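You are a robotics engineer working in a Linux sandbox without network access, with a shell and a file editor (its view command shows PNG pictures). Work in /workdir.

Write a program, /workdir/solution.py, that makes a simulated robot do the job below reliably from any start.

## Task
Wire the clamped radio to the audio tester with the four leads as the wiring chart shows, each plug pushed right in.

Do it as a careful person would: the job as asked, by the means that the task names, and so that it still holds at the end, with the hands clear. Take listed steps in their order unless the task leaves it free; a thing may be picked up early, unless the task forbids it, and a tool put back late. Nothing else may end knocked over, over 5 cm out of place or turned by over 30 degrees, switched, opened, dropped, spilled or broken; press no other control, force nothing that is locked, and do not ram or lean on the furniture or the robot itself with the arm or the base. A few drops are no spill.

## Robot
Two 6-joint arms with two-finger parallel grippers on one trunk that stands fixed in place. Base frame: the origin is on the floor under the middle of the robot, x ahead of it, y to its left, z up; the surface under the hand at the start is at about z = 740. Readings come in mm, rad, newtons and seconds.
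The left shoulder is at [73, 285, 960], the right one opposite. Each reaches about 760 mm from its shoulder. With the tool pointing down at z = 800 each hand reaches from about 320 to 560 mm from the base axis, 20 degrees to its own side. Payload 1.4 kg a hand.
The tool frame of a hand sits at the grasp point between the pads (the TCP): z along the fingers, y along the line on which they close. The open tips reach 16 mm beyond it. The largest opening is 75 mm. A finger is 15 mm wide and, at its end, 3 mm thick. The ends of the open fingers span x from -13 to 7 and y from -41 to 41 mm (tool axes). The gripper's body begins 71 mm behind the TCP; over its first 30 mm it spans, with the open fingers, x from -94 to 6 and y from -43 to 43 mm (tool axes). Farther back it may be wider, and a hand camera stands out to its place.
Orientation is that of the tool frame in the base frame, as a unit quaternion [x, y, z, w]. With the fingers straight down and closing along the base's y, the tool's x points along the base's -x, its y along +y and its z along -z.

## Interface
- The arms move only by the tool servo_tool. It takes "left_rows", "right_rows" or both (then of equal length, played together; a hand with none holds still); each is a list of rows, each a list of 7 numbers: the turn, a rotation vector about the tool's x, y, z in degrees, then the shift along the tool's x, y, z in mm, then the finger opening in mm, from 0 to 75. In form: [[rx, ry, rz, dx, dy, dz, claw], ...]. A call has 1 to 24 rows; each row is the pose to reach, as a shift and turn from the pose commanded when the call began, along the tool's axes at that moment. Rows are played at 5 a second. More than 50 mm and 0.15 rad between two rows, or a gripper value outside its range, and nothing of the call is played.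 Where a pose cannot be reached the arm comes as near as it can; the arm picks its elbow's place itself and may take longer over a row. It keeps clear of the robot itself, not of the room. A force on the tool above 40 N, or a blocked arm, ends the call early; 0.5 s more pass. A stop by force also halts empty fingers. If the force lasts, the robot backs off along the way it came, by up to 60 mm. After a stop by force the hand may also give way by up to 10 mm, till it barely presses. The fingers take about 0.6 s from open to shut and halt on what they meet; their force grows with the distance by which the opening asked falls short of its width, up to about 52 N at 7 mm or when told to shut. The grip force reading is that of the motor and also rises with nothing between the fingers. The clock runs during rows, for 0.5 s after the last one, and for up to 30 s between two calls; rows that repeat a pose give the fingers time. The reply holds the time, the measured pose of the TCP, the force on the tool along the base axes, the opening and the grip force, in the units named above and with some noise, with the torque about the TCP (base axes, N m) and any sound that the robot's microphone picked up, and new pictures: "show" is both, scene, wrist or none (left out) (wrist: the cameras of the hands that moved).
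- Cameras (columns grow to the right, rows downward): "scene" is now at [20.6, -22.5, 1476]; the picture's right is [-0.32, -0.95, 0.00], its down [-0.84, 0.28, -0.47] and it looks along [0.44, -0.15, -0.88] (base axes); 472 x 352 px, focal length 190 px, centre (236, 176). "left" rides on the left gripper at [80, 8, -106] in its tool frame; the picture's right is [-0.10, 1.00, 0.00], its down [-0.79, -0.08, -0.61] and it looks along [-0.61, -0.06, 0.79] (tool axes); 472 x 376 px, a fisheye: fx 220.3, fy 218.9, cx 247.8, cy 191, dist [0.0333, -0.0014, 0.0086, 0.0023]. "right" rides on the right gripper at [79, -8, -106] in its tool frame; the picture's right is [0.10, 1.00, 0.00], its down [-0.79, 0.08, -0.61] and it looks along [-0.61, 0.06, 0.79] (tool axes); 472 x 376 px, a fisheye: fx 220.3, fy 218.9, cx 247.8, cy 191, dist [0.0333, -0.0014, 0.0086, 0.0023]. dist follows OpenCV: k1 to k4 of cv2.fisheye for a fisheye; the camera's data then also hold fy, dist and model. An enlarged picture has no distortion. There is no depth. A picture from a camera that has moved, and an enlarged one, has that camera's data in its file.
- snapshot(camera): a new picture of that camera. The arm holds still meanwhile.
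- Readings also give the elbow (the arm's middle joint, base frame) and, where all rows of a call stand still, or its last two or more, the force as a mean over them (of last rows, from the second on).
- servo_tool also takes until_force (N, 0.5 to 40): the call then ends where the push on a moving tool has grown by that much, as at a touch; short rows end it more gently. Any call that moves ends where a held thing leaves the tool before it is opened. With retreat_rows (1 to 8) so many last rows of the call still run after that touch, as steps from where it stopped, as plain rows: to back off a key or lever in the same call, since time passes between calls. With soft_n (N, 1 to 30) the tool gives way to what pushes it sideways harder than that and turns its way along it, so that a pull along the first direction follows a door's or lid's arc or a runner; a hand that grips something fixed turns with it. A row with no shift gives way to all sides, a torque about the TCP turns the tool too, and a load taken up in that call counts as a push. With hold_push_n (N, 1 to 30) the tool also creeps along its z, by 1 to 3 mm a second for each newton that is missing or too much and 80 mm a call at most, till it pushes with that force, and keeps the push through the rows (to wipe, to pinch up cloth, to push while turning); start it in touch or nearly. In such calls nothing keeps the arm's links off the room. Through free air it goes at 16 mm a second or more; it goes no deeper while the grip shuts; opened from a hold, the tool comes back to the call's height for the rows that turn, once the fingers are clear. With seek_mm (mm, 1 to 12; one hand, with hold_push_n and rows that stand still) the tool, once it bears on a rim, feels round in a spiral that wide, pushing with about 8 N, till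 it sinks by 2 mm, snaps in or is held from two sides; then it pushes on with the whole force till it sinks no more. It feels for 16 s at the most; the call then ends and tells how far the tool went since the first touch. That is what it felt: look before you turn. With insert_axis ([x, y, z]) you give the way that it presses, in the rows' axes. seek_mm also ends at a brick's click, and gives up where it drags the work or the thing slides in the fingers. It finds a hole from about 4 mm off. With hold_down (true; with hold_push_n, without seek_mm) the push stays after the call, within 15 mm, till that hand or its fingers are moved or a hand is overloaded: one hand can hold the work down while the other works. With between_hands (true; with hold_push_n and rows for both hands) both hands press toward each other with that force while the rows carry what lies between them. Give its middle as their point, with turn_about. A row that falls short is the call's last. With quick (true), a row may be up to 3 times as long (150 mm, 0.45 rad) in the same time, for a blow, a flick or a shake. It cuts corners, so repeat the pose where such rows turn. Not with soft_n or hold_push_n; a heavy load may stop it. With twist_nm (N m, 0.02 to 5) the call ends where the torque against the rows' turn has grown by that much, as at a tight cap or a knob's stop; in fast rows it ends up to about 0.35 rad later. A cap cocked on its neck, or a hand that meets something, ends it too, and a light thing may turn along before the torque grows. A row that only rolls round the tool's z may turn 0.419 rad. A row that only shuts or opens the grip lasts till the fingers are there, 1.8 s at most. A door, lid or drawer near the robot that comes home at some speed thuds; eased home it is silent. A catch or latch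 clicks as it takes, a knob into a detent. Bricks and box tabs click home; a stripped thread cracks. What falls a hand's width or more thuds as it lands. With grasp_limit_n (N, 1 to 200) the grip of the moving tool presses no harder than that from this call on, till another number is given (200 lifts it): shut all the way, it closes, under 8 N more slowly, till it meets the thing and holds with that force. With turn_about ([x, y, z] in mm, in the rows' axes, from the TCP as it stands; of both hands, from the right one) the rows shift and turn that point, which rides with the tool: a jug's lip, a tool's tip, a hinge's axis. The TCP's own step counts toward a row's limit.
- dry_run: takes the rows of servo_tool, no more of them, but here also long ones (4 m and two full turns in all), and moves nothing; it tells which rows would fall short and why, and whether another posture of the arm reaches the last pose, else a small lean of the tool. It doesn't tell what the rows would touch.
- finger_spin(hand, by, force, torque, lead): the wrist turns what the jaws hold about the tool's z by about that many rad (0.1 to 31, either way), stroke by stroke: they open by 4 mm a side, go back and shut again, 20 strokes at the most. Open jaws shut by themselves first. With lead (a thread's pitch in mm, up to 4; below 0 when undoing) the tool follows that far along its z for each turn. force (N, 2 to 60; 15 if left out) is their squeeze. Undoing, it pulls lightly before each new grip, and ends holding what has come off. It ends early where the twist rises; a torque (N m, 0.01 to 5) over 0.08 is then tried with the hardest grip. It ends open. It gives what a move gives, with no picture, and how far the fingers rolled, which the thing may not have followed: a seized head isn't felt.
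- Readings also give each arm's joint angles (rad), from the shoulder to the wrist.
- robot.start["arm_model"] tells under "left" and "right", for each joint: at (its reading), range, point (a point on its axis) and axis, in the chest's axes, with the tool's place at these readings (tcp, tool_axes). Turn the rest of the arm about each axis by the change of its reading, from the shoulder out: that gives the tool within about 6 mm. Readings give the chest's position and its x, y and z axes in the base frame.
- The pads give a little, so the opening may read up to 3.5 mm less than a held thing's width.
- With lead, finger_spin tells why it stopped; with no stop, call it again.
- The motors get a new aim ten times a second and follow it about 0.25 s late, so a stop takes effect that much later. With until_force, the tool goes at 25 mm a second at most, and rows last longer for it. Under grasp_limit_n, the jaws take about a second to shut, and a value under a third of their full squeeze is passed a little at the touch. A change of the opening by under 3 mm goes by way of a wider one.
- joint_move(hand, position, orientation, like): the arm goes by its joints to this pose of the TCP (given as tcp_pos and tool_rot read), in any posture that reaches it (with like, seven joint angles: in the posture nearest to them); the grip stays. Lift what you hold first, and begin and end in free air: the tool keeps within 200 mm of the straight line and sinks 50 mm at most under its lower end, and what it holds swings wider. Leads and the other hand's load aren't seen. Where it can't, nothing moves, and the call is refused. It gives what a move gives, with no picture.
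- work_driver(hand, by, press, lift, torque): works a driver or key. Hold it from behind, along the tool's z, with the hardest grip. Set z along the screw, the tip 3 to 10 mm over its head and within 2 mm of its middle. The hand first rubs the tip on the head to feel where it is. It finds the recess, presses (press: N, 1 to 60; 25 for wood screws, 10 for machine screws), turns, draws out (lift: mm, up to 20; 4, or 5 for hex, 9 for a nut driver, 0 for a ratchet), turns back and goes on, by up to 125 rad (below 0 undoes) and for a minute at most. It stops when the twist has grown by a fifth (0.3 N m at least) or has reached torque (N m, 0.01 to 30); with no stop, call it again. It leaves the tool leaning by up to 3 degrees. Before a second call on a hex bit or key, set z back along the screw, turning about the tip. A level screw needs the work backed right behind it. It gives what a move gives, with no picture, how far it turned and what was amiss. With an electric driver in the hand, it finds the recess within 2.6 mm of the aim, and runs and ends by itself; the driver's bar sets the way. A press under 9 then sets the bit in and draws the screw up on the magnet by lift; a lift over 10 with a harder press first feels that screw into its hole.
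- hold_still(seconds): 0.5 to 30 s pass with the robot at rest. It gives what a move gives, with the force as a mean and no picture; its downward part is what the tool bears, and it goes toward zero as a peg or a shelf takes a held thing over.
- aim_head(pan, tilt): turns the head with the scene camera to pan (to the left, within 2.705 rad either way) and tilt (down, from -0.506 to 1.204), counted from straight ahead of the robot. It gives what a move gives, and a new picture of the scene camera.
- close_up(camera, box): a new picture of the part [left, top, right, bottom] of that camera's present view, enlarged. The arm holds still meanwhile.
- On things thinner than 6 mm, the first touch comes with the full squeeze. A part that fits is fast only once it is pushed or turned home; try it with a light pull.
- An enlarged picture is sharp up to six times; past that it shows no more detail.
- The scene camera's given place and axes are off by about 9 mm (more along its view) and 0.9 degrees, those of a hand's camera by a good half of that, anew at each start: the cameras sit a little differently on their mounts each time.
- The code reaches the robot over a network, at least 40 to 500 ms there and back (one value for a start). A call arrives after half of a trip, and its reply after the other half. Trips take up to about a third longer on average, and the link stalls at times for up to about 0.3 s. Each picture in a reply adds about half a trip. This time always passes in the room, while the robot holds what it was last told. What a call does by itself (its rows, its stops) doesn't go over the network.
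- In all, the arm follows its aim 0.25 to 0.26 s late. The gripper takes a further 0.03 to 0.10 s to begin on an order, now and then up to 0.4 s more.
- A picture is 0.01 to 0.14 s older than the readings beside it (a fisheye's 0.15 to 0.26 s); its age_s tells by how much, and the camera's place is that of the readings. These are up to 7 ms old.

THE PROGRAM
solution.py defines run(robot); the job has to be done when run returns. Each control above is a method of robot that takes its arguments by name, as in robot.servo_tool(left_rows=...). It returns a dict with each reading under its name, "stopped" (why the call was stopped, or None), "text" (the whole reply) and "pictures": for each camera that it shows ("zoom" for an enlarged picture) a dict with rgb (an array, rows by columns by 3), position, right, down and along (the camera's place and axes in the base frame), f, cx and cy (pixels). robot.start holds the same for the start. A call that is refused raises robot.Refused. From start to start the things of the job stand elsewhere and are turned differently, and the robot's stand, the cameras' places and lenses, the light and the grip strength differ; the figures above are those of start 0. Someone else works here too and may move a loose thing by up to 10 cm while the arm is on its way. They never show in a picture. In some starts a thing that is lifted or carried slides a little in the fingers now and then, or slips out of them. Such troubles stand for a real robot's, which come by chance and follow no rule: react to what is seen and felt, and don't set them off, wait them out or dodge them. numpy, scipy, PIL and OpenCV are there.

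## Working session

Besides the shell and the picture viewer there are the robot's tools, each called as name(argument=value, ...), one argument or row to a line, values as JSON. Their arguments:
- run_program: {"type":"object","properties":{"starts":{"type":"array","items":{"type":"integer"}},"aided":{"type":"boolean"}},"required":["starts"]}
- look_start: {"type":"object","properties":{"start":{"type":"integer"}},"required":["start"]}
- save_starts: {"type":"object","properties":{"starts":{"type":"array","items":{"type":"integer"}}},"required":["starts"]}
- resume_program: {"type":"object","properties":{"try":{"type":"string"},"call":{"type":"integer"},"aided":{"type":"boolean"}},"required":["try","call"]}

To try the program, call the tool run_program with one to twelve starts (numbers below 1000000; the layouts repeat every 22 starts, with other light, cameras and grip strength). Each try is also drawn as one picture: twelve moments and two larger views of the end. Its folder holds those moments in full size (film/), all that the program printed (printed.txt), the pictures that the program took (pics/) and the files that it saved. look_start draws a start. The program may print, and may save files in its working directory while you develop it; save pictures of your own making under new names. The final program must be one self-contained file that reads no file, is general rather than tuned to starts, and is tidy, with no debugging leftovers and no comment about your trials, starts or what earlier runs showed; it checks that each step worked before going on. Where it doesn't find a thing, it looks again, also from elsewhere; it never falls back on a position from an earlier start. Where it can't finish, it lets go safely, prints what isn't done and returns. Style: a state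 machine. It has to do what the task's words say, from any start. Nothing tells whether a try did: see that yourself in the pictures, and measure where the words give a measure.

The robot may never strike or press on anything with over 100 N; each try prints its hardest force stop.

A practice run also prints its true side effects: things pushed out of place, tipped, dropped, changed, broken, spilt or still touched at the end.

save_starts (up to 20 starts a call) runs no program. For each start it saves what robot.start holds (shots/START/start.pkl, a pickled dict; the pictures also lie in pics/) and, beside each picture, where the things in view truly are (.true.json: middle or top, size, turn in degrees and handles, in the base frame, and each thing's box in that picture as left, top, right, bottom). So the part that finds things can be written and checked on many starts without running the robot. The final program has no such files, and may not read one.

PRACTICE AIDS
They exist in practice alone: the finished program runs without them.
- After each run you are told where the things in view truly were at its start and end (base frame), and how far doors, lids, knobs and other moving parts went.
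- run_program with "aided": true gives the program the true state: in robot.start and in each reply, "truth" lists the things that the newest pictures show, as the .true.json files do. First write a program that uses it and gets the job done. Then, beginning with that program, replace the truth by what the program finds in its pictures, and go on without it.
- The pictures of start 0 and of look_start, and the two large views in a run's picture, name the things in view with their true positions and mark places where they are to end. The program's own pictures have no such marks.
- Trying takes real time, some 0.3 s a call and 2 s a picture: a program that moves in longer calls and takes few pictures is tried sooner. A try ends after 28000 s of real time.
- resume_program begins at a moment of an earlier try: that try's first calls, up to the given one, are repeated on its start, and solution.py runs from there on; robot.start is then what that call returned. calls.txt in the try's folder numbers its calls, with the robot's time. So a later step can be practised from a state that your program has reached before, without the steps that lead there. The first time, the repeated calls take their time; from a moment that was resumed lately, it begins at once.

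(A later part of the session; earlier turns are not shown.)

```bash
cd /workdir; bash dev/brief.sh 020 | cut -c1-230
```

```text
== 020_start48
26.3 [4] white right -> radio lean 35 roll -21 at [421.2 -92.2] 84 |bbb shut 17.9 10.5 h...E.P*. OK
81.4 [14] white right -> tester lean 35 roll 0 at [ 349.2 -330.7] -60 |bbb h...E.P*. OK
130.7 [24] yellow right -> tester lean 35 roll 0 at [ 319.2 -371.2] -90 |bbb h...E.P*. OK
180.6 [34] yellow right -> radio lean 35 roll 0 at [325.2  21.8] 78 |bbb h...E.P*. OK
234.6 [44] red right -> tester lean 35 roll 0 at [ 311.7 -519.7] -84 |bbb h...E.P*. OK
284.1 [54] red right -> radio lean 35 roll 0 at [292.2 -14.2] 90 |bbb h...E.P*. OK
339.6 [64] black left -> radio lean 30 roll -21 at [671.7 137.3] 30 |bbbbb shut 17.3 10.3 h...E.P*. OK
400.8 [77] None |
400.8 END seated 7 rounds 8 calls 244 pics 102 real 895 cpu 49
== 020_start58
24.0 [4] white right -> radio lean 20 roll -21 at [410.6 150.9] 90 |bbbbb shut 17.0 11.1 h....E.P*. OK
74.3 [17] white right -> tester lean 45 roll 0 at [ 412.1 -194.1] -42 |bbb h...E.P*. OK
114.6 [27] yellow right -> radio lean 35 roll 0 at [359.6 153.9] 78 |bbb h.....E.P.*. OK
167.4 [40] yellow left -> tester RELAY lean 40 roll 0 spot [ 339.1 -195.1] -74 at [ 263.6 -267.6] -114 |bbb laid
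205.7 [45] yellow right -> tester lean 35 roll 0 at [ 335.6 -209.1] -54 |bbb h...E.P*. OK
246.2 [55] red right -> tester lean 35 roll 0 at [ 305.6 -405.6] -84 |bbb h...E.P*. OK
287.1 [65] red right -> radio lean 35 roll 0 at [268.1 105.9] 108 |bbbb h......E.P*. OK
339.2 [79] tug black left [517.6 228.6] by [-141.    51.3] | shut 3.0 7.7
365.0 [81] black left -> radio lean 35 roll -7 at [532.1 207.9] 6 |bbbbb h...E.P*. OK
411.1 [93] None |
411.1 END seated 7 rounds 10 calls 296 pics 125 real 1055 cpu 61
== 020_start67
18.3 [4] white right -> radio lean 30 roll -14 at [401.7 132.6] 90 |bbb shut 16.3 6.9 h....E.P*. OK
62.0 [15] white right -> tester lean 35 roll 0 at [ 398.7 -207.9] -48 |bbb h...E.P*. OK
99.1 [25] yellow right -> tester lean 30 roll 0 at [ 346.2 -296.4] -96 |bbb h...E.P*. OK
137.8 [35] yellow right -> radio lean 35 roll 0 at [326.7 125.1] 90 |bbb h.....E.P*. OK
182.0 [47] red right -> tester lean 35 roll 0 at [ 346.2 -389.4] -78 |bbb h...E.P*. OK
219.6 [57] red right -> radio lean 35 roll 0 at [280.2 113.1] 90 |bbb h....E.P*. OK
263.9 [68] black left -> radio lean 35 roll 7 at [446.7 263.1] -30 |bbb h...E.P.*. OK
311.6 [80] black right -> tester lean 35 roll 21 at [421.2 210.6] -18 |bbbbbb h...E.P.* [stop]. OK b1.0 b1.0 y1.0 y1.0 r1.0 r1.0 w1.0 w1.0
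361.1 END seated 8 rounds 9 calls 287 pics 123 real 942 cpu 52
== 020_start69
17.9 [4] red right -> tester lean 35 roll 21 at [ 414.7 -331. ] -90 |bbbbb shut 17.3 10.6 h...E.P*. OK
61.1 [16] red right -> radio lean 25 roll -21 at [389.2 167. ] 96 |bbbbb shut 16.8 9.4 h.....E.P*. OK
110.2 [30] yellow right -> radio lean 40 roll -21 at [420.7  12.5] 48 |bbb shut 17.2 10.1 h.....E.P.*. OK
159.4 [43] yellow right -> tester lean 35 roll 0 at [ 392.2 -359.5] -78 |bbb h...E.P*. OK
198.8 [53] white right -> radio lean 35 roll 0 at [371.2  62. ] 90 |bbbb h.....E.P*. OK
246.4 [66] white right -> tester lean 35 roll 0 at [ 344.2 -224.5] -66 |bbbbb h...E.P.< h...E.P.< h...E.P.< !!back_off the plug does not go in
323.6 [90] white right -> tester lean 25 roll 0 at [ 357.7 -143.5] 0 |bbb H !!carry the plug is not seen in the fingers
353.9 [95] white right -> tester lean 25 roll 0 at [ 357.7 -148. ] 0 |bbB h...E.P.* [stop]. OK
395.1 [106] black left -> radio lean 35 roll 7 at [677.2 248. ] -24 |b replanned None 
414.0 [109] black left -> radio lean 35 roll 7 at [677.2 248. ] -24 |bBBb [stop] !!grasp stopped in row 2 (left hand): the force on the to
436.2 [114] black left -> tester RELAY lean 35 roll -7 spot [ 288.7 -253. ] -74 at [648.7 195.5] -24 |bBbbb shut 0.0 21.2 !!grasp the fingers did not shut on the plug alone
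463.2 [120] tug black left [567.2 235.5] by [-150.    0.] | shut 3.2 6.6
488.9 [122] black left -> tester RELAY lean 35 roll 0 spot [ 288.7 -253. ] -74 at [506.2 210.5] -12 |bbb laid
523.5 [126] black right -> tester lean 35 roll 0 at [ 296.2 -233.5] -72 |bbbb h...E.< h...E.P*. OK
580.0 [142] None |
580.0 [143] black left -> radio lean 20 roll -21 at [516.7 189.5] 30 |bbbbb shut 16.8 13.8 h !!carry the plug sits too far back in the fingers
619.2 [150] black right -> radio RELAY lean 10 roll 0 spot [ 354.7 -328. ] 0 at [324.7  89. ] 0 |bbb laid
649.8 [154] black right -> radio lean 30 roll 0 at [ 368.2 -331. ] -12 |bbb h....E.P*. OK y1.0 w1.0 r1.0 b1.0 y1.0 w1.0 b1.0 r0.97
692.9 END seated 8 rounds 24 calls 519 pics 214 real 2024 cpu 116
```

```bash
cd /workdir; wc -l dev/parts/*.py; cat dev/parts/00_head.py dev/parts/10_geometry.py dev/parts/20_view.py
```

```text
   48 dev/parts/00_head.py
   81 dev/parts/10_geometry.py
  165 dev/parts/20_view.py
  167 dev/parts/30_scene.py
   74 dev/parts/35_chart.py
  136 dev/parts/40_plug.py
  115 dev/parts/45_panel.py
  195 dev/parts/50_arm.py
  233 dev/parts/60_plan.py
  465 dev/parts/70_machine.py
 1679 total
"""Wire the clamped radio to the audio tester as the wiring chart shows.

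Lengths are in mm and angles in rad. A pose is a 4 x 4 matrix in the base frame. A plug's frame sits in the
middle of its body with x along the pin; a panel's frame sits in the middle of its row of sockets with x into
the unit.
"""
import re
from collections import Counter
from dataclasses import dataclass, replace
from enum import Enum, auto
from itertools import combinations, islice, product

import cv2
import numpy as np
from numpy.linalg import inv, norm
from scipy.optimize import linear_sum_assignment
from scipy.spatial.transform import Rotation

BENCH_Z = 740.0
MAT_RGB = (112.0, 150.0, 112.0)
COLOURS = ("red", "yellow", "white", "black")
UNITS = ("radio", "tester")
ENDS = tuple(product(COLOURS, UNITS))

PLUG_HALF = np.array([15.0, 7.5, 7.5])
PLUG_ROUNDING = 2.5
PLUG_Z = BENCH_Z + PLUG_HALF[2]
GLINT = {"red": 0.15, "yellow": 0.15, "white": 0.05, "black": 0.3}          # of the outline, lost to reflections
PIN_LENGTH = {"red": 10.0, "yellow": 14.0, "white": 14.0, "black": 30.0}
PIN_SHEEN = 1.4
PIN_RADIUS = {"red": 2.75, "yellow": 1.75, "white": 1.75, "black": 3.15}

SOCKETS = np.array([[0.0, y, 0.0] for y in (63, 21, -21, -63)])
SOCKET_Z = BENCH_Z + 46.0
LABEL_Z = 14.3
FACE = {"radio": (88.4, -27.5, 21.7), "tester": (93.8, -44.6, 21.7)}        # half width, foot, top
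HOUSING = {"radio": ((-4, -101, -46), (175, 101, 27)), "tester": ((0, -95, -46), (141, 95, 23))}

FINGER = np.array([[7, 0, 16], [-3, 0, 16], [7, 3, 16], [-3, 3, 16],            # y counts from the pad outward
                   [7, 7, -5], [7, 0, -5], [-23, 0, -5], [-23, 5, -5],
                   [7, 0, -55], [7, 25, -55], [-70, 2, -55], [-70, 25, -55]], float)
FINGER_TIP = np.array([6.5, 1.5, 15.5])

OPEN, PINCH_OPEN = 27.0, 40.0               # the fingers' opening around a plug and around a cable
PINCHED = 2.0                               # the opening that holds a cable gently
LEAST_LEAN = 0.3                            # of the hand, for it to clear the panel while pushing a plug in
HOVER = 60.0                                # above a lying plug, for the first look at it
CARRY_Z, TRAVEL_Z = BENCH_Z + 80, BENCH_Z + 135
# ---------------------------------------------------------------- geometry

def unit(v):
    v = np.asarray(v, float)
    return v / (norm(v, axis=-1, keepdims=True) + 1e-12)


def turn(vector):
    return cv2.Rodrigues(np.asarray(vector, float))[0]


def turn_of(matrix):
    return Rotation.from_matrix(matrix).as_rotvec()


def pose(position=(0, 0, 0), rotation=None):
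    T = np.eye(4)
    T[:3, 3] = position
    if rotation is not None:
        T[:3, :3] = rotation
    return T


def level_pose(position, yaw):
    return pose(position, turn([0, 0, yaw]))


def heading(T):
    return float(np.arctan2(T[1, 0], T[0, 0]))


def wrap(angle):
    return (angle + np.pi) % (2 * np.pi) - np.pi


def place(T, points):
    return np.asarray(points, float) @ T[:3, :3].T + T[:3, 3]


def nudged(T, step):
    """T shifted by step[:3] and turned by step[3:], in its own axes."""
    return T @ pose(step[:3], turn(step[3:6]))


def shifted(T, offset):
    return pose(offset) @ T


def apart(A, B):
    """Distance and angle between two poses."""
    return norm(A[:3, 3] - B[:3, 3]), norm(turn_of(A[:3, :3].T @ B[:3, :3]))


def corners(xs, ys, zs):
    return np.array(list(product(xs, ys, zs)), float)


def cuboid(T, low, high):
    return place(T, corners(*zip(low, high)))


def lattice(low, high, step=12.0):
    return corners(*[np.linspace(a, b, int((b - a) / step) + 2) for a, b in zip(low, high)])


def straight(A, B, stride=40.0):
    """Poses along the straight way from A to B, without A."""
    spin, way = turn_of(B[:3, :3] @ A[:3, :3].T), B[:3, 3] - A[:3, 3]
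    n = int(max(1, np.ceil(norm(way) / stride), np.ceil(norm(spin) / 0.145)))
    return [pose(A[:3, 3] + way * k / n, turn(spin * k / n) @ A[:3, :3]) for k in range(1, n + 1)]


def through(*poses, stride=40.0):
    return [T for A, B in zip(poses, poses[1:]) for T in straight(A, B, stride)]


def box_gap(points, low, high):
    """Signed distance of points from an axis-parallel box."""
    d = np.maximum(np.asarray(low) - points, points - np.asarray(high))
    return norm(np.maximum(d, 0), axis=-1) + np.minimum(d.max(-1), 0)

# ---------------------------------------------------------------- pictures

class View:
    """A picture with its camera; `offset` corrects the camera's given place, and `mat` is the mat's usual colour."""

    def __init__(self, picture, offset=(0, 0, 0), mat=MAT_RGB):
        self.rgb = np.ascontiguousarray(picture["rgb"])
        self.origin = np.asarray(picture["position"], float) + offset
        self.axes = np.array([picture["right"], picture["down"], picture["along"]], float)
        self.focal = np.array([picture["f"], picture.get("fy", picture["f"])], float)
        self.centre = np.array([picture["cx"], picture["cy"]], float) - 0.5
        self.dist = picture["dist"] if picture.get("model") == "fisheye" else None
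        self.size = np.array(self.rgb.shape[1::-1])
        self.image = cv2.GaussianBlur(self.rgb.astype(np.float32), (0, 0), 0.7)
        self.mat = mat_colour(self.rgb, mat)

    def _stretch(self, angle):
        return 1 + sum(k * angle ** (2 * n + 2) for n, k in enumerate(self.dist))

    def project(self, points):
        c = (np.asarray(points, float) - self.origin) @ self.axes.T
        if self.dist is None:
            return self.centre + self.focal * c[..., :2] / np.maximum(c[..., 2:], 1e-3)
        r = norm(c[..., :2], axis=-1, keepdims=True) + 1e-9
        angle = np.arctan2(r, c[..., 2:])
        return self.centre + self.focal * c[..., :2] / r * angle * self._stretch(angle)

    def ray(self, pixels):
        xy = (np.asarray(pixels, float) - self.centre) / self.focal
        z = np.ones_like(xy[..., :1])
        if self.dist is not None:
            r = angle = norm(xy, axis=-1, keepdims=True) + 1e-9
            for _ in range(8):
                angle = r / self._stretch(angle)
            xy, z = xy / r * np.sin(angle), np.cos(angle)
        return unit(np.concatenate([xy, z], -1) @ self.axes)

    def on_level(self, pixels, z):
        ray = self.ray(pixels)
        return self.origin + ray * (z - self.origin[2]) / ray[..., 2:]

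    def sees(self, points, border=0):
        pixels = self.project(points)
        return ((pixels >= border) & (pixels <= self.size - 1 - border)).all(-1)

    def frame(self, points):
        """The box of pixels around these points, for an enlarged picture."""
        pixels = self.project(points)
        low = np.clip(pixels.min(0), 0, self.size - 24)
        return [int(v) for v in (*low, *np.clip(pixels.max(0) + 1, low + 24, self.size))]

    def cover(self, *bodies, margin=0):
        """A mask of the pixels that convex bodies, given by their corners, cover."""
        mask = np.zeros(self.rgb.shape[:2], np.uint8)
        for body in bodies:
            cv2.fillConvexPoly(mask, cv2.convexHull(np.clip(self.project(body), -9e3, 9e3).round().astype(np.int32)), 1)
        return cv2.dilate(mask, disc(margin))

    def colours(self, points):
        """The picture's colours at a grid of points in space."""
        return pick(self.rgb, self.project(points), cv2.INTER_CUBIC)


def pick(image, pixels, how=cv2.INTER_LINEAR):
    grid = np.asarray(pixels, np.float32).reshape(-1, pixels.shape[-2], 2)
    values = cv2.remap(image, grid[..., 0], grid[..., 1], how, borderMode=cv2.BORDER_REPLICATE)
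    return values.reshape(pixels.shape[:-1] + image.shape[2:])


def ramp(value, low, high):
    return np.clip((value - low) / (high - low), 0, 1)


def disc(radius):
    return cv2.getStructuringElement(cv2.MORPH_ELLIPSE, (2 * int(radius) + 1,) * 2)


def greenish(rgb):
    r, g, b = np.moveaxis(rgb.astype(np.float32), -1, 0)
    return (g > 1.1 * r) & (g > 1.1 * b) & (g > 40)


def mat_colour(rgb, usual=MAT_RGB):
    green = greenish(rgb) & (rgb[..., 1] > 0.45 * usual[1])
    return np.median(rgb[green], 0) if green.mean() > 0.03 else np.array(usual)


def colour_maps(rgb, mat, vivid=1.0):
    """How much each pixel looks like each lead, and like the mat, whose colour sets the white balance.

    With `vivid` under 1, paler reds, yellows and blacks count too."""
    log = np.log((rgb.astype(np.float32) + 4) / (mat + 4).astype(np.float32))
    light = log[..., 1]
    red = log[..., 0] - light + np.log(MAT_RGB[0] / MAT_RGB[1])
    blue = log[..., 2] - light + np.log(MAT_RGB[2] / MAT_RGB[1])
    grey = ramp(red, -0.2, -0.1) * ramp(red, 0.35, 0.2) * ramp(blue, -0.3, -0.15) * ramp(blue, 0.45, 0.3)
    return {"red": ramp(red / vivid, 0.25, 0.6) * ramp(blue, -0.6, -0.35),
            "yellow": ramp(blue / vivid, -0.45, -0.8) * ramp(red, -0.15, 0) * ramp(red, 0.75, 0.5),
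            "white": grey * ramp(light, -0.35, 0.0),
            "black": ramp(light / vivid, -0.5, -0.9) * np.maximum(ramp(red, -0.34, -0.2), ramp(light, -0.9, -1.2))
            * ramp(red, 0.4, 0.2) * ramp(blue, -0.6, -0.35),
            "grey": grey,
            "mat": ramp(red, -0.1, -0.2) * ramp(blue, -0.1, -0.2)}


def ink(rgb, width):
    """How much darker than their surroundings marks up to `width` pixels wide are."""
    grey = cv2.GaussianBlur(rgb.astype(np.float32).mean(2), (0, 0), 0.8)
    paper = cv2.morphologyEx(grey, cv2.MORPH_CLOSE, np.ones((width, width), np.uint8))
    return 1 - (grey + 4) / (cv2.blur(paper, (5, 5)) + 4)


def outline_misfit(view, T, points, outward, reach, hidden=None, inner=None):
    """Finds a model's outline within `reach` mm of where the pose T puts it.

    Gives a function that tells the misfit (mm) of each point found at a pose, and which points were found.
    `hidden` masks pixels out; in the picture `inner`, the model is brighter than what surrounds it."""
    there = place(T, points)
    scale = view.focal[0] / norm(there - view.origin, axis=1)
    pixels = view.project(there)
    normal = unit(view.project(there + outward @ T[:3, :3].T) - pixels)
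    along = unit(view.project(there + np.cross(outward @ T[:3, :3].T, there - view.origin) * 1e-3) - pixels)
    across = along[:, ::-1] * [1, -1]
    across *= np.sign((across * normal).sum(1, keepdims=True))
    width = max(2.0, reach * scale.mean())
    steps = np.arange(-width - 1.5, width + 1.6, 0.5)
    line = pixels[:, None] + steps[:, None] * across[:, None]
    profile = sum(pick(view.image, line + side * along[:, None]) for side in (-2, 0, 2)) / 3
    rise = norm(profile[:, 4:] - profile[:, :-4], axis=2) / (profile[:, 2:-2].mean(2) + 40) ** 0.5
    if inner is not None:
        fall = pick(inner, line)
        rise *= ramp(fall[:, :-4] - fall[:, 4:], 0, 0.03)
    steps = steps[2:-2]
    best = np.argmax((rise * np.exp(-0.5 * (steps / width) ** 2))[:, 1:-1], 1) + 1
    before, top, after = (rise[np.arange(len(best)), best + k] for k in (-1, 0, 1))
    step = steps[best] + 0.5 * np.clip(0.5 * (before - after) / np.minimum(before - 2 * top + after, -1e-6), -1, 1)
    good = (top > 0.6) & (top >= np.maximum(before, after)) & view.sees(there, 4)
    if hidden is not None:
        good &= pick(hidden, line).max(1) == 0
    found, across = (pixels + step[:, None] * across)[good], (across / scale[:, None])[good]
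    return lambda X: ((view.project(place(X, points[good])) - found) * across).sum(1), good


def point_misfit(view, points, pixels):
    """A function that tells, for a pose, how far (mm) a model's points appear from these pixels."""
    def misfit(X):
        there = place(X, points)
        return ((view.project(there) - pixels) / view.focal * norm(there - view.origin, axis=1)[:, None]).ravel()
    return misfit


def settle(T, misfits, prior, spread):
    """The pose near T that fits best, heeding outliers little.

    `misfits` pairs each misfit function with its noise; `spread` (mm, rad) ties the pose to `prior`."""
    def errors(X):
        D = inv(prior) @ X
        return np.concatenate([np.r_[D[:3, 3], turn_of(D[:3, :3])] / spread] + [f(X) / noise for f, noise in misfits])

    for _ in range(6):
        error = errors(T)
        weight = np.r_[np.ones(6), 1 / np.sqrt(1 + error[6:] ** 2)]
        slope = np.array([errors(nudged(T, step)) - error for step in np.eye(6) * 1e-4]).T / 1e-4
        T = nudged(T, -np.linalg.lstsq(slope * weight[:, None], error * weight, rcond=None)[0])
    return T
```

```bash
cd /workdir; cat dev/parts/60_plan.py
```

```text
# ---------------------------------------------------------------- what to do next

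@dataclass
class Step:
    """Work on one end of a lead: the end that belongs in `unit`."""
    cost: float
    colour: str
    unit: str
    arm: Arm


@dataclass
class Job(Step):
    """Take the plug that lies at `plug` to its socket, or else lay it down at the handier `spot`."""
    plug: np.ndarray
    hold: Hold
    spot: np.ndarray = None


@dataclass
class Tug(Step):
    """Pinch the cable with the tool at `pinch` and shift it by `pull`, to bring its plug within reach."""
    pinch: np.ndarray
    pull: np.ndarray


class Workplace:
    """The bench, the units and the plugs that sit in them."""

    def __init__(self, bench, panels):
        self.bench, self.panels = bench, panels
        self.sockets = {}
        self.seated = set()
        self.failures = Counter()           # by end, a pair of colour and unit
        self.misses = Counter()             # pushes beside the hole, by end
        self.fumbles = Counter()            # failed grasps in a row, by end
        self.phantoms = []                  # what looked like a plug from the head but not from close by

    @property
    def face_x(self):
        return min(panel.pose[0, 3] for panel in self.panels.values())

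    def in_socket(self, colour, name, short=0.0):
        """A plug's pose in its panel's frame when it is `short` of being right in."""
        return pose(SOCKETS[self.sockets[name][colour]] - [PLUG_HALF[0] + short, 0, 0])

    def socket(self, colour, name, short=0.0):
        return self.panels[name].pose @ self.in_socket(colour, name, short)

    def solids(self):
        """What stands on the bench, as boxes (pose, low corner, high corner); the last one holds the chart."""
        return ([(panel.pose, *HOUSING[name]) for name, panel in self.panels.items()]
                + [(self.socket(*end), (-28, -8, -8), (15, 8, 8)) for end in sorted(self.seated)]
                + [(self.panels["radio"].pose, (180, -520, -46), (420, 95, 320))])

    def gaps(self, points):
        """How far points keep from the solids, the wall, the tool cabinet and the robot's stand."""
        gaps = [box_gap(place(inv(T), points), low, high) for T, low, high in self.solids()]
        return np.min([*gaps, points[:, 1] - self.bench.right + 30,
                       box_gap(points, (self.bench.front + 210, self.bench.left + 35, 0), (2000, 2000, 980)),
                       box_gap(points, (-500, -500, 0), (170, 500, 895))], 0)

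    def clearance(self, arm, tool, opening=OPEN):
        """How far the hand keeps from all these, even if it is tilted by some degrees more than it reads."""
        points = arm.points(opening)
        return (self.gaps(place(tool, points)) - 0.08 * norm(points, axis=1)).min()

    def anchor(self, colour):
        """Where the cable leaves the lead's seated plug, or None."""
        return next((self.socket(*end, 25)[:3, 3] for end in self.seated if end[0] == colour), None)


class Planner:
    """Chooses the next step from one layout."""
    HOLDS = sorted((Hold(*np.radians([lean, roll]), backward) for roll in range(-21, 22, 7) for lean, backward in
                    [*product((0, 10), (False, True)), *product(range(20, 46, 5), [False])]), key=lambda hold: hold.cost)

    def __init__(self, work, layout, arms):
        self.work, self.layout, self.arms = work, layout, arms
        self.loose = {colour: [(score, T) for score, T in layout.plugs(colour) if not any(
            kind == colour and norm(T[:3, 3] - spot) < 12 for kind, spot in work.phantoms)] for colour in COLOURS}

    def open_ends(self):
        """For each end that is not in its socket: its colour, its unit and where its plug lies, or None."""
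        middle = np.mean([panel.pose[1, 3] for panel in self.work.panels.values()])
        for colour in COLOURS:
            names = [name for name in UNITS if (colour, name) not in self.work.seated]
            plugs = sorted((T for _, T in self.loose[colour][:len(names)]), key=lambda T: -T[1, 3])
            if len(plugs) == 1 and plugs[0][1, 3] < middle:
                names.reverse()
            yield from ((colour, name, plug) for name, plug in zip(names, plugs + [None, None]))

    def choose(self):
        """The cheapest step that brings an open end nearer to its socket, or None."""
        best = None
        for urgency, colour, name, plug in sorted(((self.urgency(*end), *end) for end in self.open_ends()), key=lambda e: e[0]):
            if best is not None and best.cost <= urgency:
                break
            step = self.job(colour, name, plug, self.arms) if plug is not None and self.work.fumbles[colour, name] < 2 else None
            step = step or self.tug(colour, name, plug)
            if step is not None:
                step.cost += urgency
                best = step if best is None or step.cost < best.cost else best
        return best

    def urgency(self, colour, name, plug):
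        """Least for plugs that later ones would shut in and for a lead that is half done; the long black one comes last."""
        cost = 0.8 * self.work.failures[colour, name]
        if colour == "black":
            return cost + 20 + 6 * (name == "tester")
        if plug is not None and plug[0, 3] < self.work.face_x:
            ys = [panel.pose[1, 3] for panel in self.work.panels.values()]
            away = box_gap(plug[:2, 3], (self.work.face_x, min(ys) - 80), (np.inf, max(ys) + 80))
            cost -= 4 * ramp(away, 220, 60) + 8 * ramp(away, 100, 40)
        return cost + 16 - 4 * (self.work.anchor(colour) is not None)

    def usable(self, colour):
        """The holds for a plug; the black one's long pin must stay in the camera's view."""
        return [hold for hold in self.HOLDS if colour != "black" or hold.lean < 0.65]

    def holds(self, arm, plug, among):
        """Those of the holds with which an arm can grip a lying plug, with their costs."""
        for hold in among:
            tool = plug @ hold.pose
            clearance = min(self.work.clearance(arm, tool), 12)
            if clearance > 0 and arm.reaches(tool, shifted(tool, [0, 0, HOVER + 20])):
                yield hold.cost + (12 - clearance) / 6, hold

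    def pushing_holds(self, arm, colour, name):
        """The holds with which an arm can push a plug into its socket."""
        able = {hold for hold in self.usable(colour) if hold.pushes and not hold.roll and arm.reaches(
            *(self.work.socket(colour, name, short) @ hold.pose for short in (-8, 90)))}
        return [hold for hold in self.HOLDS if hold.upright in able]

    def job(self, colour, name, plug, arms):
        """The plainest way to take a lying plug to its socket, or else to a handier place; or None."""
        room = self.layout.room(colour)
        covered = 1.5 * ramp(self.layout.at(room, place(plug, corners([-12, -4, 4, 12], [0], [0]))).min(), 9, 4)
        pushing = {arm: self.pushing_holds(arm, colour, name) for arm in self.arms}
        options = []
        for arm in arms:
            stretch = ramp(norm((self.work.socket(colour, name)[:3, 3] - arm.pivots[0])[:2]), 450, 620)
            options += [(cost + stretch, True, arm, hold) for cost, hold in islice(self.holds(arm, plug, pushing[arm]), 8)]
        if min((option[0] for option in options), default=np.inf) > 3:
            options += [(cost + 2.5, False, arm, hold) for arm in arms for cost, hold in islice(self.holds(arm, plug, self.usable(colour)), 10)]
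        tried = set()
        for cost, direct, arm, hold in sorted(options, key=lambda option: option[0]):
            if (direct, arm, hold.upright) not in tried:
                tried.add((direct, arm, hold.upright))
                spot = None if direct else self.relay_spot(colour, name, plug, arm, hold.upright, pushing)
                if direct or spot is not None:
                    return Job(0.5 * cost + covered, colour, name, arm, plug, hold, spot)
        return None

    def unhandiness(self, T, room):
        """How badly a plug would lie at T for picking it up."""
        return (2 * ramp(self.layout.at(room, place(T, corners([-20, 0, 20], [0], [0]))).min(), 40, 8)
                + 3 * ramp(self.work.gaps(T[None, :3, 3])[0], 75, 20) + 3 * ramp(T[0, 3], 520, 700)
                + 3 * ramp(self.work.bench.inside(T[:3, 3]), 85, 10) + 3 * ramp(abs(heading(T)), 1.6, 2.3))

    def relay_spot(self, colour, name, plug, giver, hold, pushing):
        """A free place on the mat where an arm can lay a plug down for one of the pushing holds, or None."""
        bench, room, socket = self.work.bench, self.layout.room(None), self.work.socket(colour, name)[:3, 3]
        takers, anchor = [arm for arm in self.arms if pushing[arm]], self.work.anchor(colour)
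        points = corners(np.arange(bench.front + 55, self.work.face_x - 50, 22), np.arange(bench.right + 60, bench.left - 60, 25), [PLUG_Z])
        if anchor is not None:
            points = points[norm(points - anchor, axis=1) < max(norm(plug[:3, 3] - anchor), norm(socket - anchor) + 20)]
        spots = [level_pose(point, yaw) for point in points for yaw in (0, 0.6, -0.6, 1.3, -1.3)
                 if norm((point - giver.pivots[0])[:2]) < 600 and any(norm((point - arm.pivots[0])[:2]) < 590 for arm in takers)]
        costs = [self.unhandiness(T, room) + 0.3 * abs(heading(T)) + norm(T[:3, 3] - socket) / 800 for T in spots]
        best, least = None, np.inf
        for k in np.argsort(costs)[:300]:
            tool = spots[k] @ hold.pose
            if costs[k] < least and self.work.clearance(giver, tool) > 8 and giver.reaches(tool):
                for arm in takers:
                    beyond = shifted(spots[k], 15 * unit((tool[:3, 3] - arm.pivots[0]) * [1, 1, 0]))
                    for cost, _ in islice(self.holds(arm, beyond, pushing[arm][:12]), 1):
                        best, least = (spots[k], costs[k] + cost) if costs[k] + cost < least else (best, least)
        return best

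    def tug(self, colour, name, plug):
        """A pull at the cable of a plug that cannot be gripped where it lies, or that is out of sight."""
        anchor, end = self.work.anchor(colour), None if plug is None else place(plug, [-10, 0, 0])
        others = [anchor] if anchor is not None else [T[:3, 3] for _, T in self.loose[colour]]
        if plug is None and others:
            points, along = self.layout.strand(colour, others[0])
            end = points[along.argmax()] if len(points) else None
        points, along = self.layout.strand(colour, end)
        if not len(points):
            return None
        end = points[along.argmin()] if end is None else end
        room = self.layout.room(colour)
        costs = np.abs(along - 75) / 150 + 2 * ramp(self.layout.at(room, points), 32, 10) + 9 * (along < 40) + 9 * (along > 330)
        if anchor is not None:
            costs += 9 * (norm(points - anchor, axis=1) < 85)
        tried = []
        for k in np.argsort(costs):
            if costs[k] > 8 or any(norm(points[k] - point) < 15 for point in tried):
                continue
            tried.append(points[k])
            tether = np.inf if anchor is None else max(norm(points[k] - anchor), 0.8 * (along.max() - along[k]))
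            for arm, lean, turned in product(self.arms, (0.0, 0.25), (0, np.pi)):
                pinch = cable_pose(points, points[k]) @ pose([0, 0, 8.5], turn([0, 0, turned]) @ leaning(lean))
                if self.work.clearance(arm, pinch, PINCH_OPEN) > 6 and arm.reaches(pinch, shifted(pinch, [0, 0, 90])):
                    pull = self.pull(arm, pinch, end, room, pinch[:3, 3] if anchor is None else anchor, tether)
                    if pull is not None:
                        return Tug(2.0, colour, name, arm, pinch, pull)
        return None

    def pull(self, arm, pinch, end, room, anchor, tether):
        """The shift of the pinched cable after which its trailing end lies best, within `tether` of the anchor."""
        options = []
        for angle, length in product(np.radians(np.arange(0, 360, 20)), (70, 110, 150, 200)):
            pull, hand, tail = length * np.array([np.cos(angle), np.sin(angle), 0]), pinch[:3, 3] * [1, 1, 0], end * [1, 1, 0]
            slack = norm(tail - hand)
            for _ in range(10):
                hand = hand + pull / 10
                tail = hand + unit(tail - hand) * min(slack, norm(tail - hand))
            rest = level_pose(tail + [0, 0, PLUG_Z], np.arctan2(*(tail - hand)[1::-1]))
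            if norm(tail[:2] - end[:2]) > 40 and self.work.bench.inside(hand) > 30 and norm((hand - anchor)[:2]) < tether:
                options.append((self.unhandiness(rest, room) + length / 300, tuple(pull)))
        for _, pull in sorted(options)[:20]:
            stops = [shifted(pinch, np.array(pull) * share) for share in (0.5, 1)]
            if arm.reaches(*stops) and all(self.work.clearance(arm, T, PINCH_OPEN) > 6 for T in stops):
                return np.array(pull)
        return None


def cable_pose(points, near):
    """A level pose on the cable that these points cover, next to `near` and with x along the cable."""
    points = points[norm(points - points[norm(points - near, axis=1).argmin()], axis=1) < 14]
    way = np.linalg.svd(points - points.mean(0), full_matrices=False)[2][0]
    return level_pose([*points.mean(0)[:2], PLUG_Z], np.arctan2(way[1], way[0]))
```

```bash
cd /workdir; cat dev/parts/30_scene.py
```

```text
# ---------------------------------------------------------------- the bench, seen from the head

class Bench:
    """The mat's outline, and a grid over it for pictures as from straight above."""
    CELL = 1.5

    def __init__(self, front, back, right, left):
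        self.front, self.back, self.right, self.left = front, back, right, left
        self.xs = np.arange(min(back, front + 600), front - 40, -self.CELL)
        self.ys = np.arange(left + 40, right - 40, -self.CELL)

    def moved(self, offset):
        return Bench(self.front + offset[0], self.back + offset[0], self.right + offset[1], self.left + offset[1])

    def part(self, near, far, first, last):
        """The corners of a part of the mat: mm from its front edge, and shares of its width from the left."""
        return corners([self.front + near, self.front + far], np.interp([first, last], [0, 1], [self.left, self.right]), [BENCH_Z])

    def grid(self, z):
        x, y = np.meshgrid(self.xs, self.ys, indexing="ij")
        return np.dstack([x, y, np.full_like(x, z)])

    def cells(self, points):
        points = np.asarray(points, float)
        return np.stack([self.ys[0] - points[..., 1], self.xs[0] - points[..., 0]], -1) / self.CELL

    def inside(self, points):
        """How far points lie within the mat's outline."""
        return -box_gap(np.asarray(points, float)[..., :2], (self.front, self.right), (self.back, self.left))


def find_bench(view):
    x, y = np.meshgrid(np.arange(100.0, 1100, 3), np.arange(-900.0, 700, 3), indexing="ij")
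    points = np.dstack([x, y, np.full_like(x, BENCH_Z)])
    green = greenish(view.colours(points)) & view.sees(points)
    rows, columns = np.nonzero(green.sum(1) > 60)[0], np.nonzero(green.sum(0) > 40)[0]
    if len(rows) < 100 or len(columns) < 150:
        return None
    return Bench(x[rows[0], 0], x[rows[-1], 0], y[0, columns[0]], y[0, columns[-1]])


def find_units(view, bench):
    """Rough panel poses: the two notches that the units cut into the free mat, the left one first."""
    points = bench.grid(BENCH_Z)
    other = ~greenish(view.colours(points)) & (bench.inside(points) > 25) & view.sees(points)
    other = cv2.morphologyEx(other.astype(np.uint8), cv2.MORPH_OPEN, np.ones((41, 61), np.uint8))
    reach = np.where(other.any(0), (other[::-1] > 0).argmax(0), len(other))
    count, labels = cv2.connectedComponents((reach < reach.min() + 25).astype(np.uint8)[None])
    spans = [np.nonzero(labels[0] == k)[0] for k in range(1, count)]
    return [pose([bench.xs[-1] + bench.CELL * np.median(reach[span]), bench.ys[span].mean(), SOCKET_Z])
            for span in spans if 150 < len(span) * bench.CELL < 260]


def face_grid(panel, cell, half_width, low, high):
    y, z = np.meshgrid(np.arange(half_width, -half_width - 1e-6, -cell), np.arange(high, low - 1e-6, -cell))
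    return place(panel, np.dstack([0 * y, y, z]))


def find_holes(view, panel):
    """Pixels of four evenly spaced holes in a row near the supposed panel, from left to right, or None."""
    cell = 0.4
    points = face_grid(panel, cell, 135, -85, 85)
    dark = ink(view.colours(points), int(13 / cell))
    count, labels, boxes, _ = cv2.connectedComponentsWithStats((dark > 0.35).astype(np.uint8))
    spots = []
    for k in range(1, count):
        width, height, area = boxes[k, 2] * cell, boxes[k, 3] * cell, boxes[k, 4] * cell ** 2
        if 3 < width < 11 and 2.5 < height < 11 and 0.6 < width / height < 1.6 and area > 0.62 * width * height:
            spot = cv2.dilate((labels == k).astype(np.uint8), disc(2))
            rim = cv2.dilate(spot, disc(4)) > spot
            if (dark[rim] > 0.3).mean() < 0.02:
                spots.append(np.average(points[spot > 0], 0, np.clip(dark[spot > 0] - 0.15, 0, 0.3)))
    spots = sorted(spots, key=lambda spot: -spot @ panel[:3, 1])[:24]
    rows = [np.array(row) for row in combinations(spots, 4)]
    rows = [row for row in rows if 33 < norm(row[3] - row[0]) / 3 < 54 and abs(row[3, 2] - row[0, 2]) < 30]
    uneven = [np.abs(np.diff(row, 2, axis=0)).max() for row in rows]
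    return view.project(rows[int(np.argmin(uneven))]) if rows and min(uneven) < 4 else None


def top_view(views, bench):
    """The bench as from straight above, pieced together from several pictures."""
    points = bench.grid(PLUG_Z)
    rgb, best = np.zeros(points.shape, np.uint8), np.zeros(points.shape[:2])
    for view in views:
        pixels = view.project(points)
        worth = np.clip(np.minimum(pixels, view.size - 1 - pixels).min(-1), 0, 30) * view.focal[0]
        better = worth > best
        tile = view.colours(points)
        tile = np.clip(tile * np.array(MAT_RGB) / mat_colour(tile[worth > 0]), 0, 255)
        rgb[better], best[better] = tile[better], worth[better]
    return rgb, best > 0


def plug_stencils(colour, yaw, cell):
    """Weights that favour a body with its cable behind it and none of its colour around it; and those surroundings."""
    reach = int(42 / cell)
    y, x = np.meshgrid(*[np.arange(reach, -reach - 1, -1) * cell] * 2)
    ahead, aside = x * np.cos(yaw) + y * np.sin(yaw), np.abs(y * np.cos(yaw) - x * np.sin(yaw))
    body = (np.abs(ahead) < 15) & (aside < 7)
    tail = (ahead < -17) & (ahead > -34) & (aside < 2.5)
    beside = (ahead < 26) & (ahead > -30) & (aside < 17) & ((aside > 11) | (ahead > 20) & (aside > 4)
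                                                            | (ahead < -20) & (aside > 6.5))
    beyond = (ahead > 18) & (ahead < 38) & (aside < 3) & ((colour != "white") | (ahead > 30))
    parts = ((body, 0.85), (tail, 0.15), (beside, -0.6), (beyond, -0.1))
    return sum(part * weight / part.sum() for part, weight in parts), beside / beside.sum()


class Layout:
    """What lies where on the bench at one moment: each lead's pixels and its loose plugs."""

    def __init__(self, views, bench, solids):
        """`solids` are the corners of the things that stand on the bench and hide part of it."""
        self.bench = bench
        self.rgb, seen = top_view(views, bench)
        hidden = np.zeros(seen.shape, np.uint8)
        for solid in solids:
            outline = bench.cells(views[0].on_level(views[0].project(solid), PLUG_Z))
            cv2.fillConvexPoly(hidden, cv2.convexHull(np.round(outline).astype(np.int32)), 1)
        self.seen = seen & (hidden == 0) & (bench.inside(bench.grid(PLUG_Z)) > -3)
        maps = colour_maps(self.rgb, np.array(MAT_RGB))
        self.maps = {colour: (maps[colour] * self.seen).astype(np.float32) for colour in COLOURS}
        self.bare = np.clip(maps["mat"] + maps["red"] + maps["yellow"], 0, 1).astype(np.float32)

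    def plugs(self, colour):
        """Up to four likely plugs of one colour as (score, pose), the likeliest first."""
        yaws, scores = np.radians(np.arange(0, 360, 6)), []
        for yaw in yaws:
            own, around = plug_stencils(colour, yaw, self.bench.CELL)
            scores.append(cv2.filter2D(self.maps[colour], -1, own, borderType=cv2.BORDER_CONSTANT)
                          - 0.6 * ramp(cv2.filter2D(self.bare, -1, around), 0.65, 0.25))
        scores = np.array(scores)
        best, found = scores.max(0), []
        while len(found) < 4 and best.max() > 0.62:
            row, column = np.unravel_index(best.argmax(), best.shape)
            found.append((float(best.max()), level_pose([self.bench.xs[row], self.bench.ys[column], PLUG_Z],
                                                        wrap(yaws[scores[:, row, column].argmax()]))))
            cv2.ellipse(best, (int(column), int(row)), (20, 9), -90 - np.degrees(heading(found[-1][1])), 0, 360, 0, -1)
        return found

    def room(self, colour):
        """For each cell, its distance from the other leads."""
        others = sum(self.maps[other] for other in COLOURS if other != colour) > 0.5
        others = cv2.morphologyEx(others.astype(np.uint8), cv2.MORPH_OPEN, np.ones((2, 2), np.uint8))
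        return cv2.distanceTransform(1 - others, cv2.DIST_L2, 3) * self.bench.CELL

    def at(self, cells, points):
        return pick(cells, self.bench.cells(np.atleast_2d(points)))

    def strand(self, colour, start=None):
        """The points of a lead that hang together with the one nearest to `start`, and how far along it each lies.

        Without a start, it is the hindmost point of the largest piece."""
        lead = ((self.maps[colour] > 0.4) & (self.bench.inside(self.bench.grid(PLUG_Z)) > 14)).astype(np.uint8)
        _, labels, boxes, _ = cv2.connectedComponentsWithStats(cv2.dilate(lead, disc(3)))
        bridged = ((boxes[labels, 2:4].max(-1) * self.bench.CELL > 60) & (labels > 0)).astype(np.uint8)
        cells = np.argwhere(lead & bridged)
        points = self.bench.grid(PLUG_Z)[tuple(cells.T)]
        along, front = np.full(lead.shape, np.inf), np.zeros_like(lead)
        if len(cells):
            pieces = labels[tuple(cells.T)]
            start = points[pieces == np.bincount(pieces).argmax()][0] if start is None else start
            front[tuple(cells[norm(points[:, :2] - start[:2], axis=1).argmin()])] = 1
        for step in range(300):
            along[(front > 0) & np.isinf(along)] = 2 * step * self.bench.CELL
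            front = cv2.dilate(front, disc(2)) & bridged
        along = along[tuple(cells.T)]
        return points[np.isfinite(along)], along[np.isfinite(along)]
```

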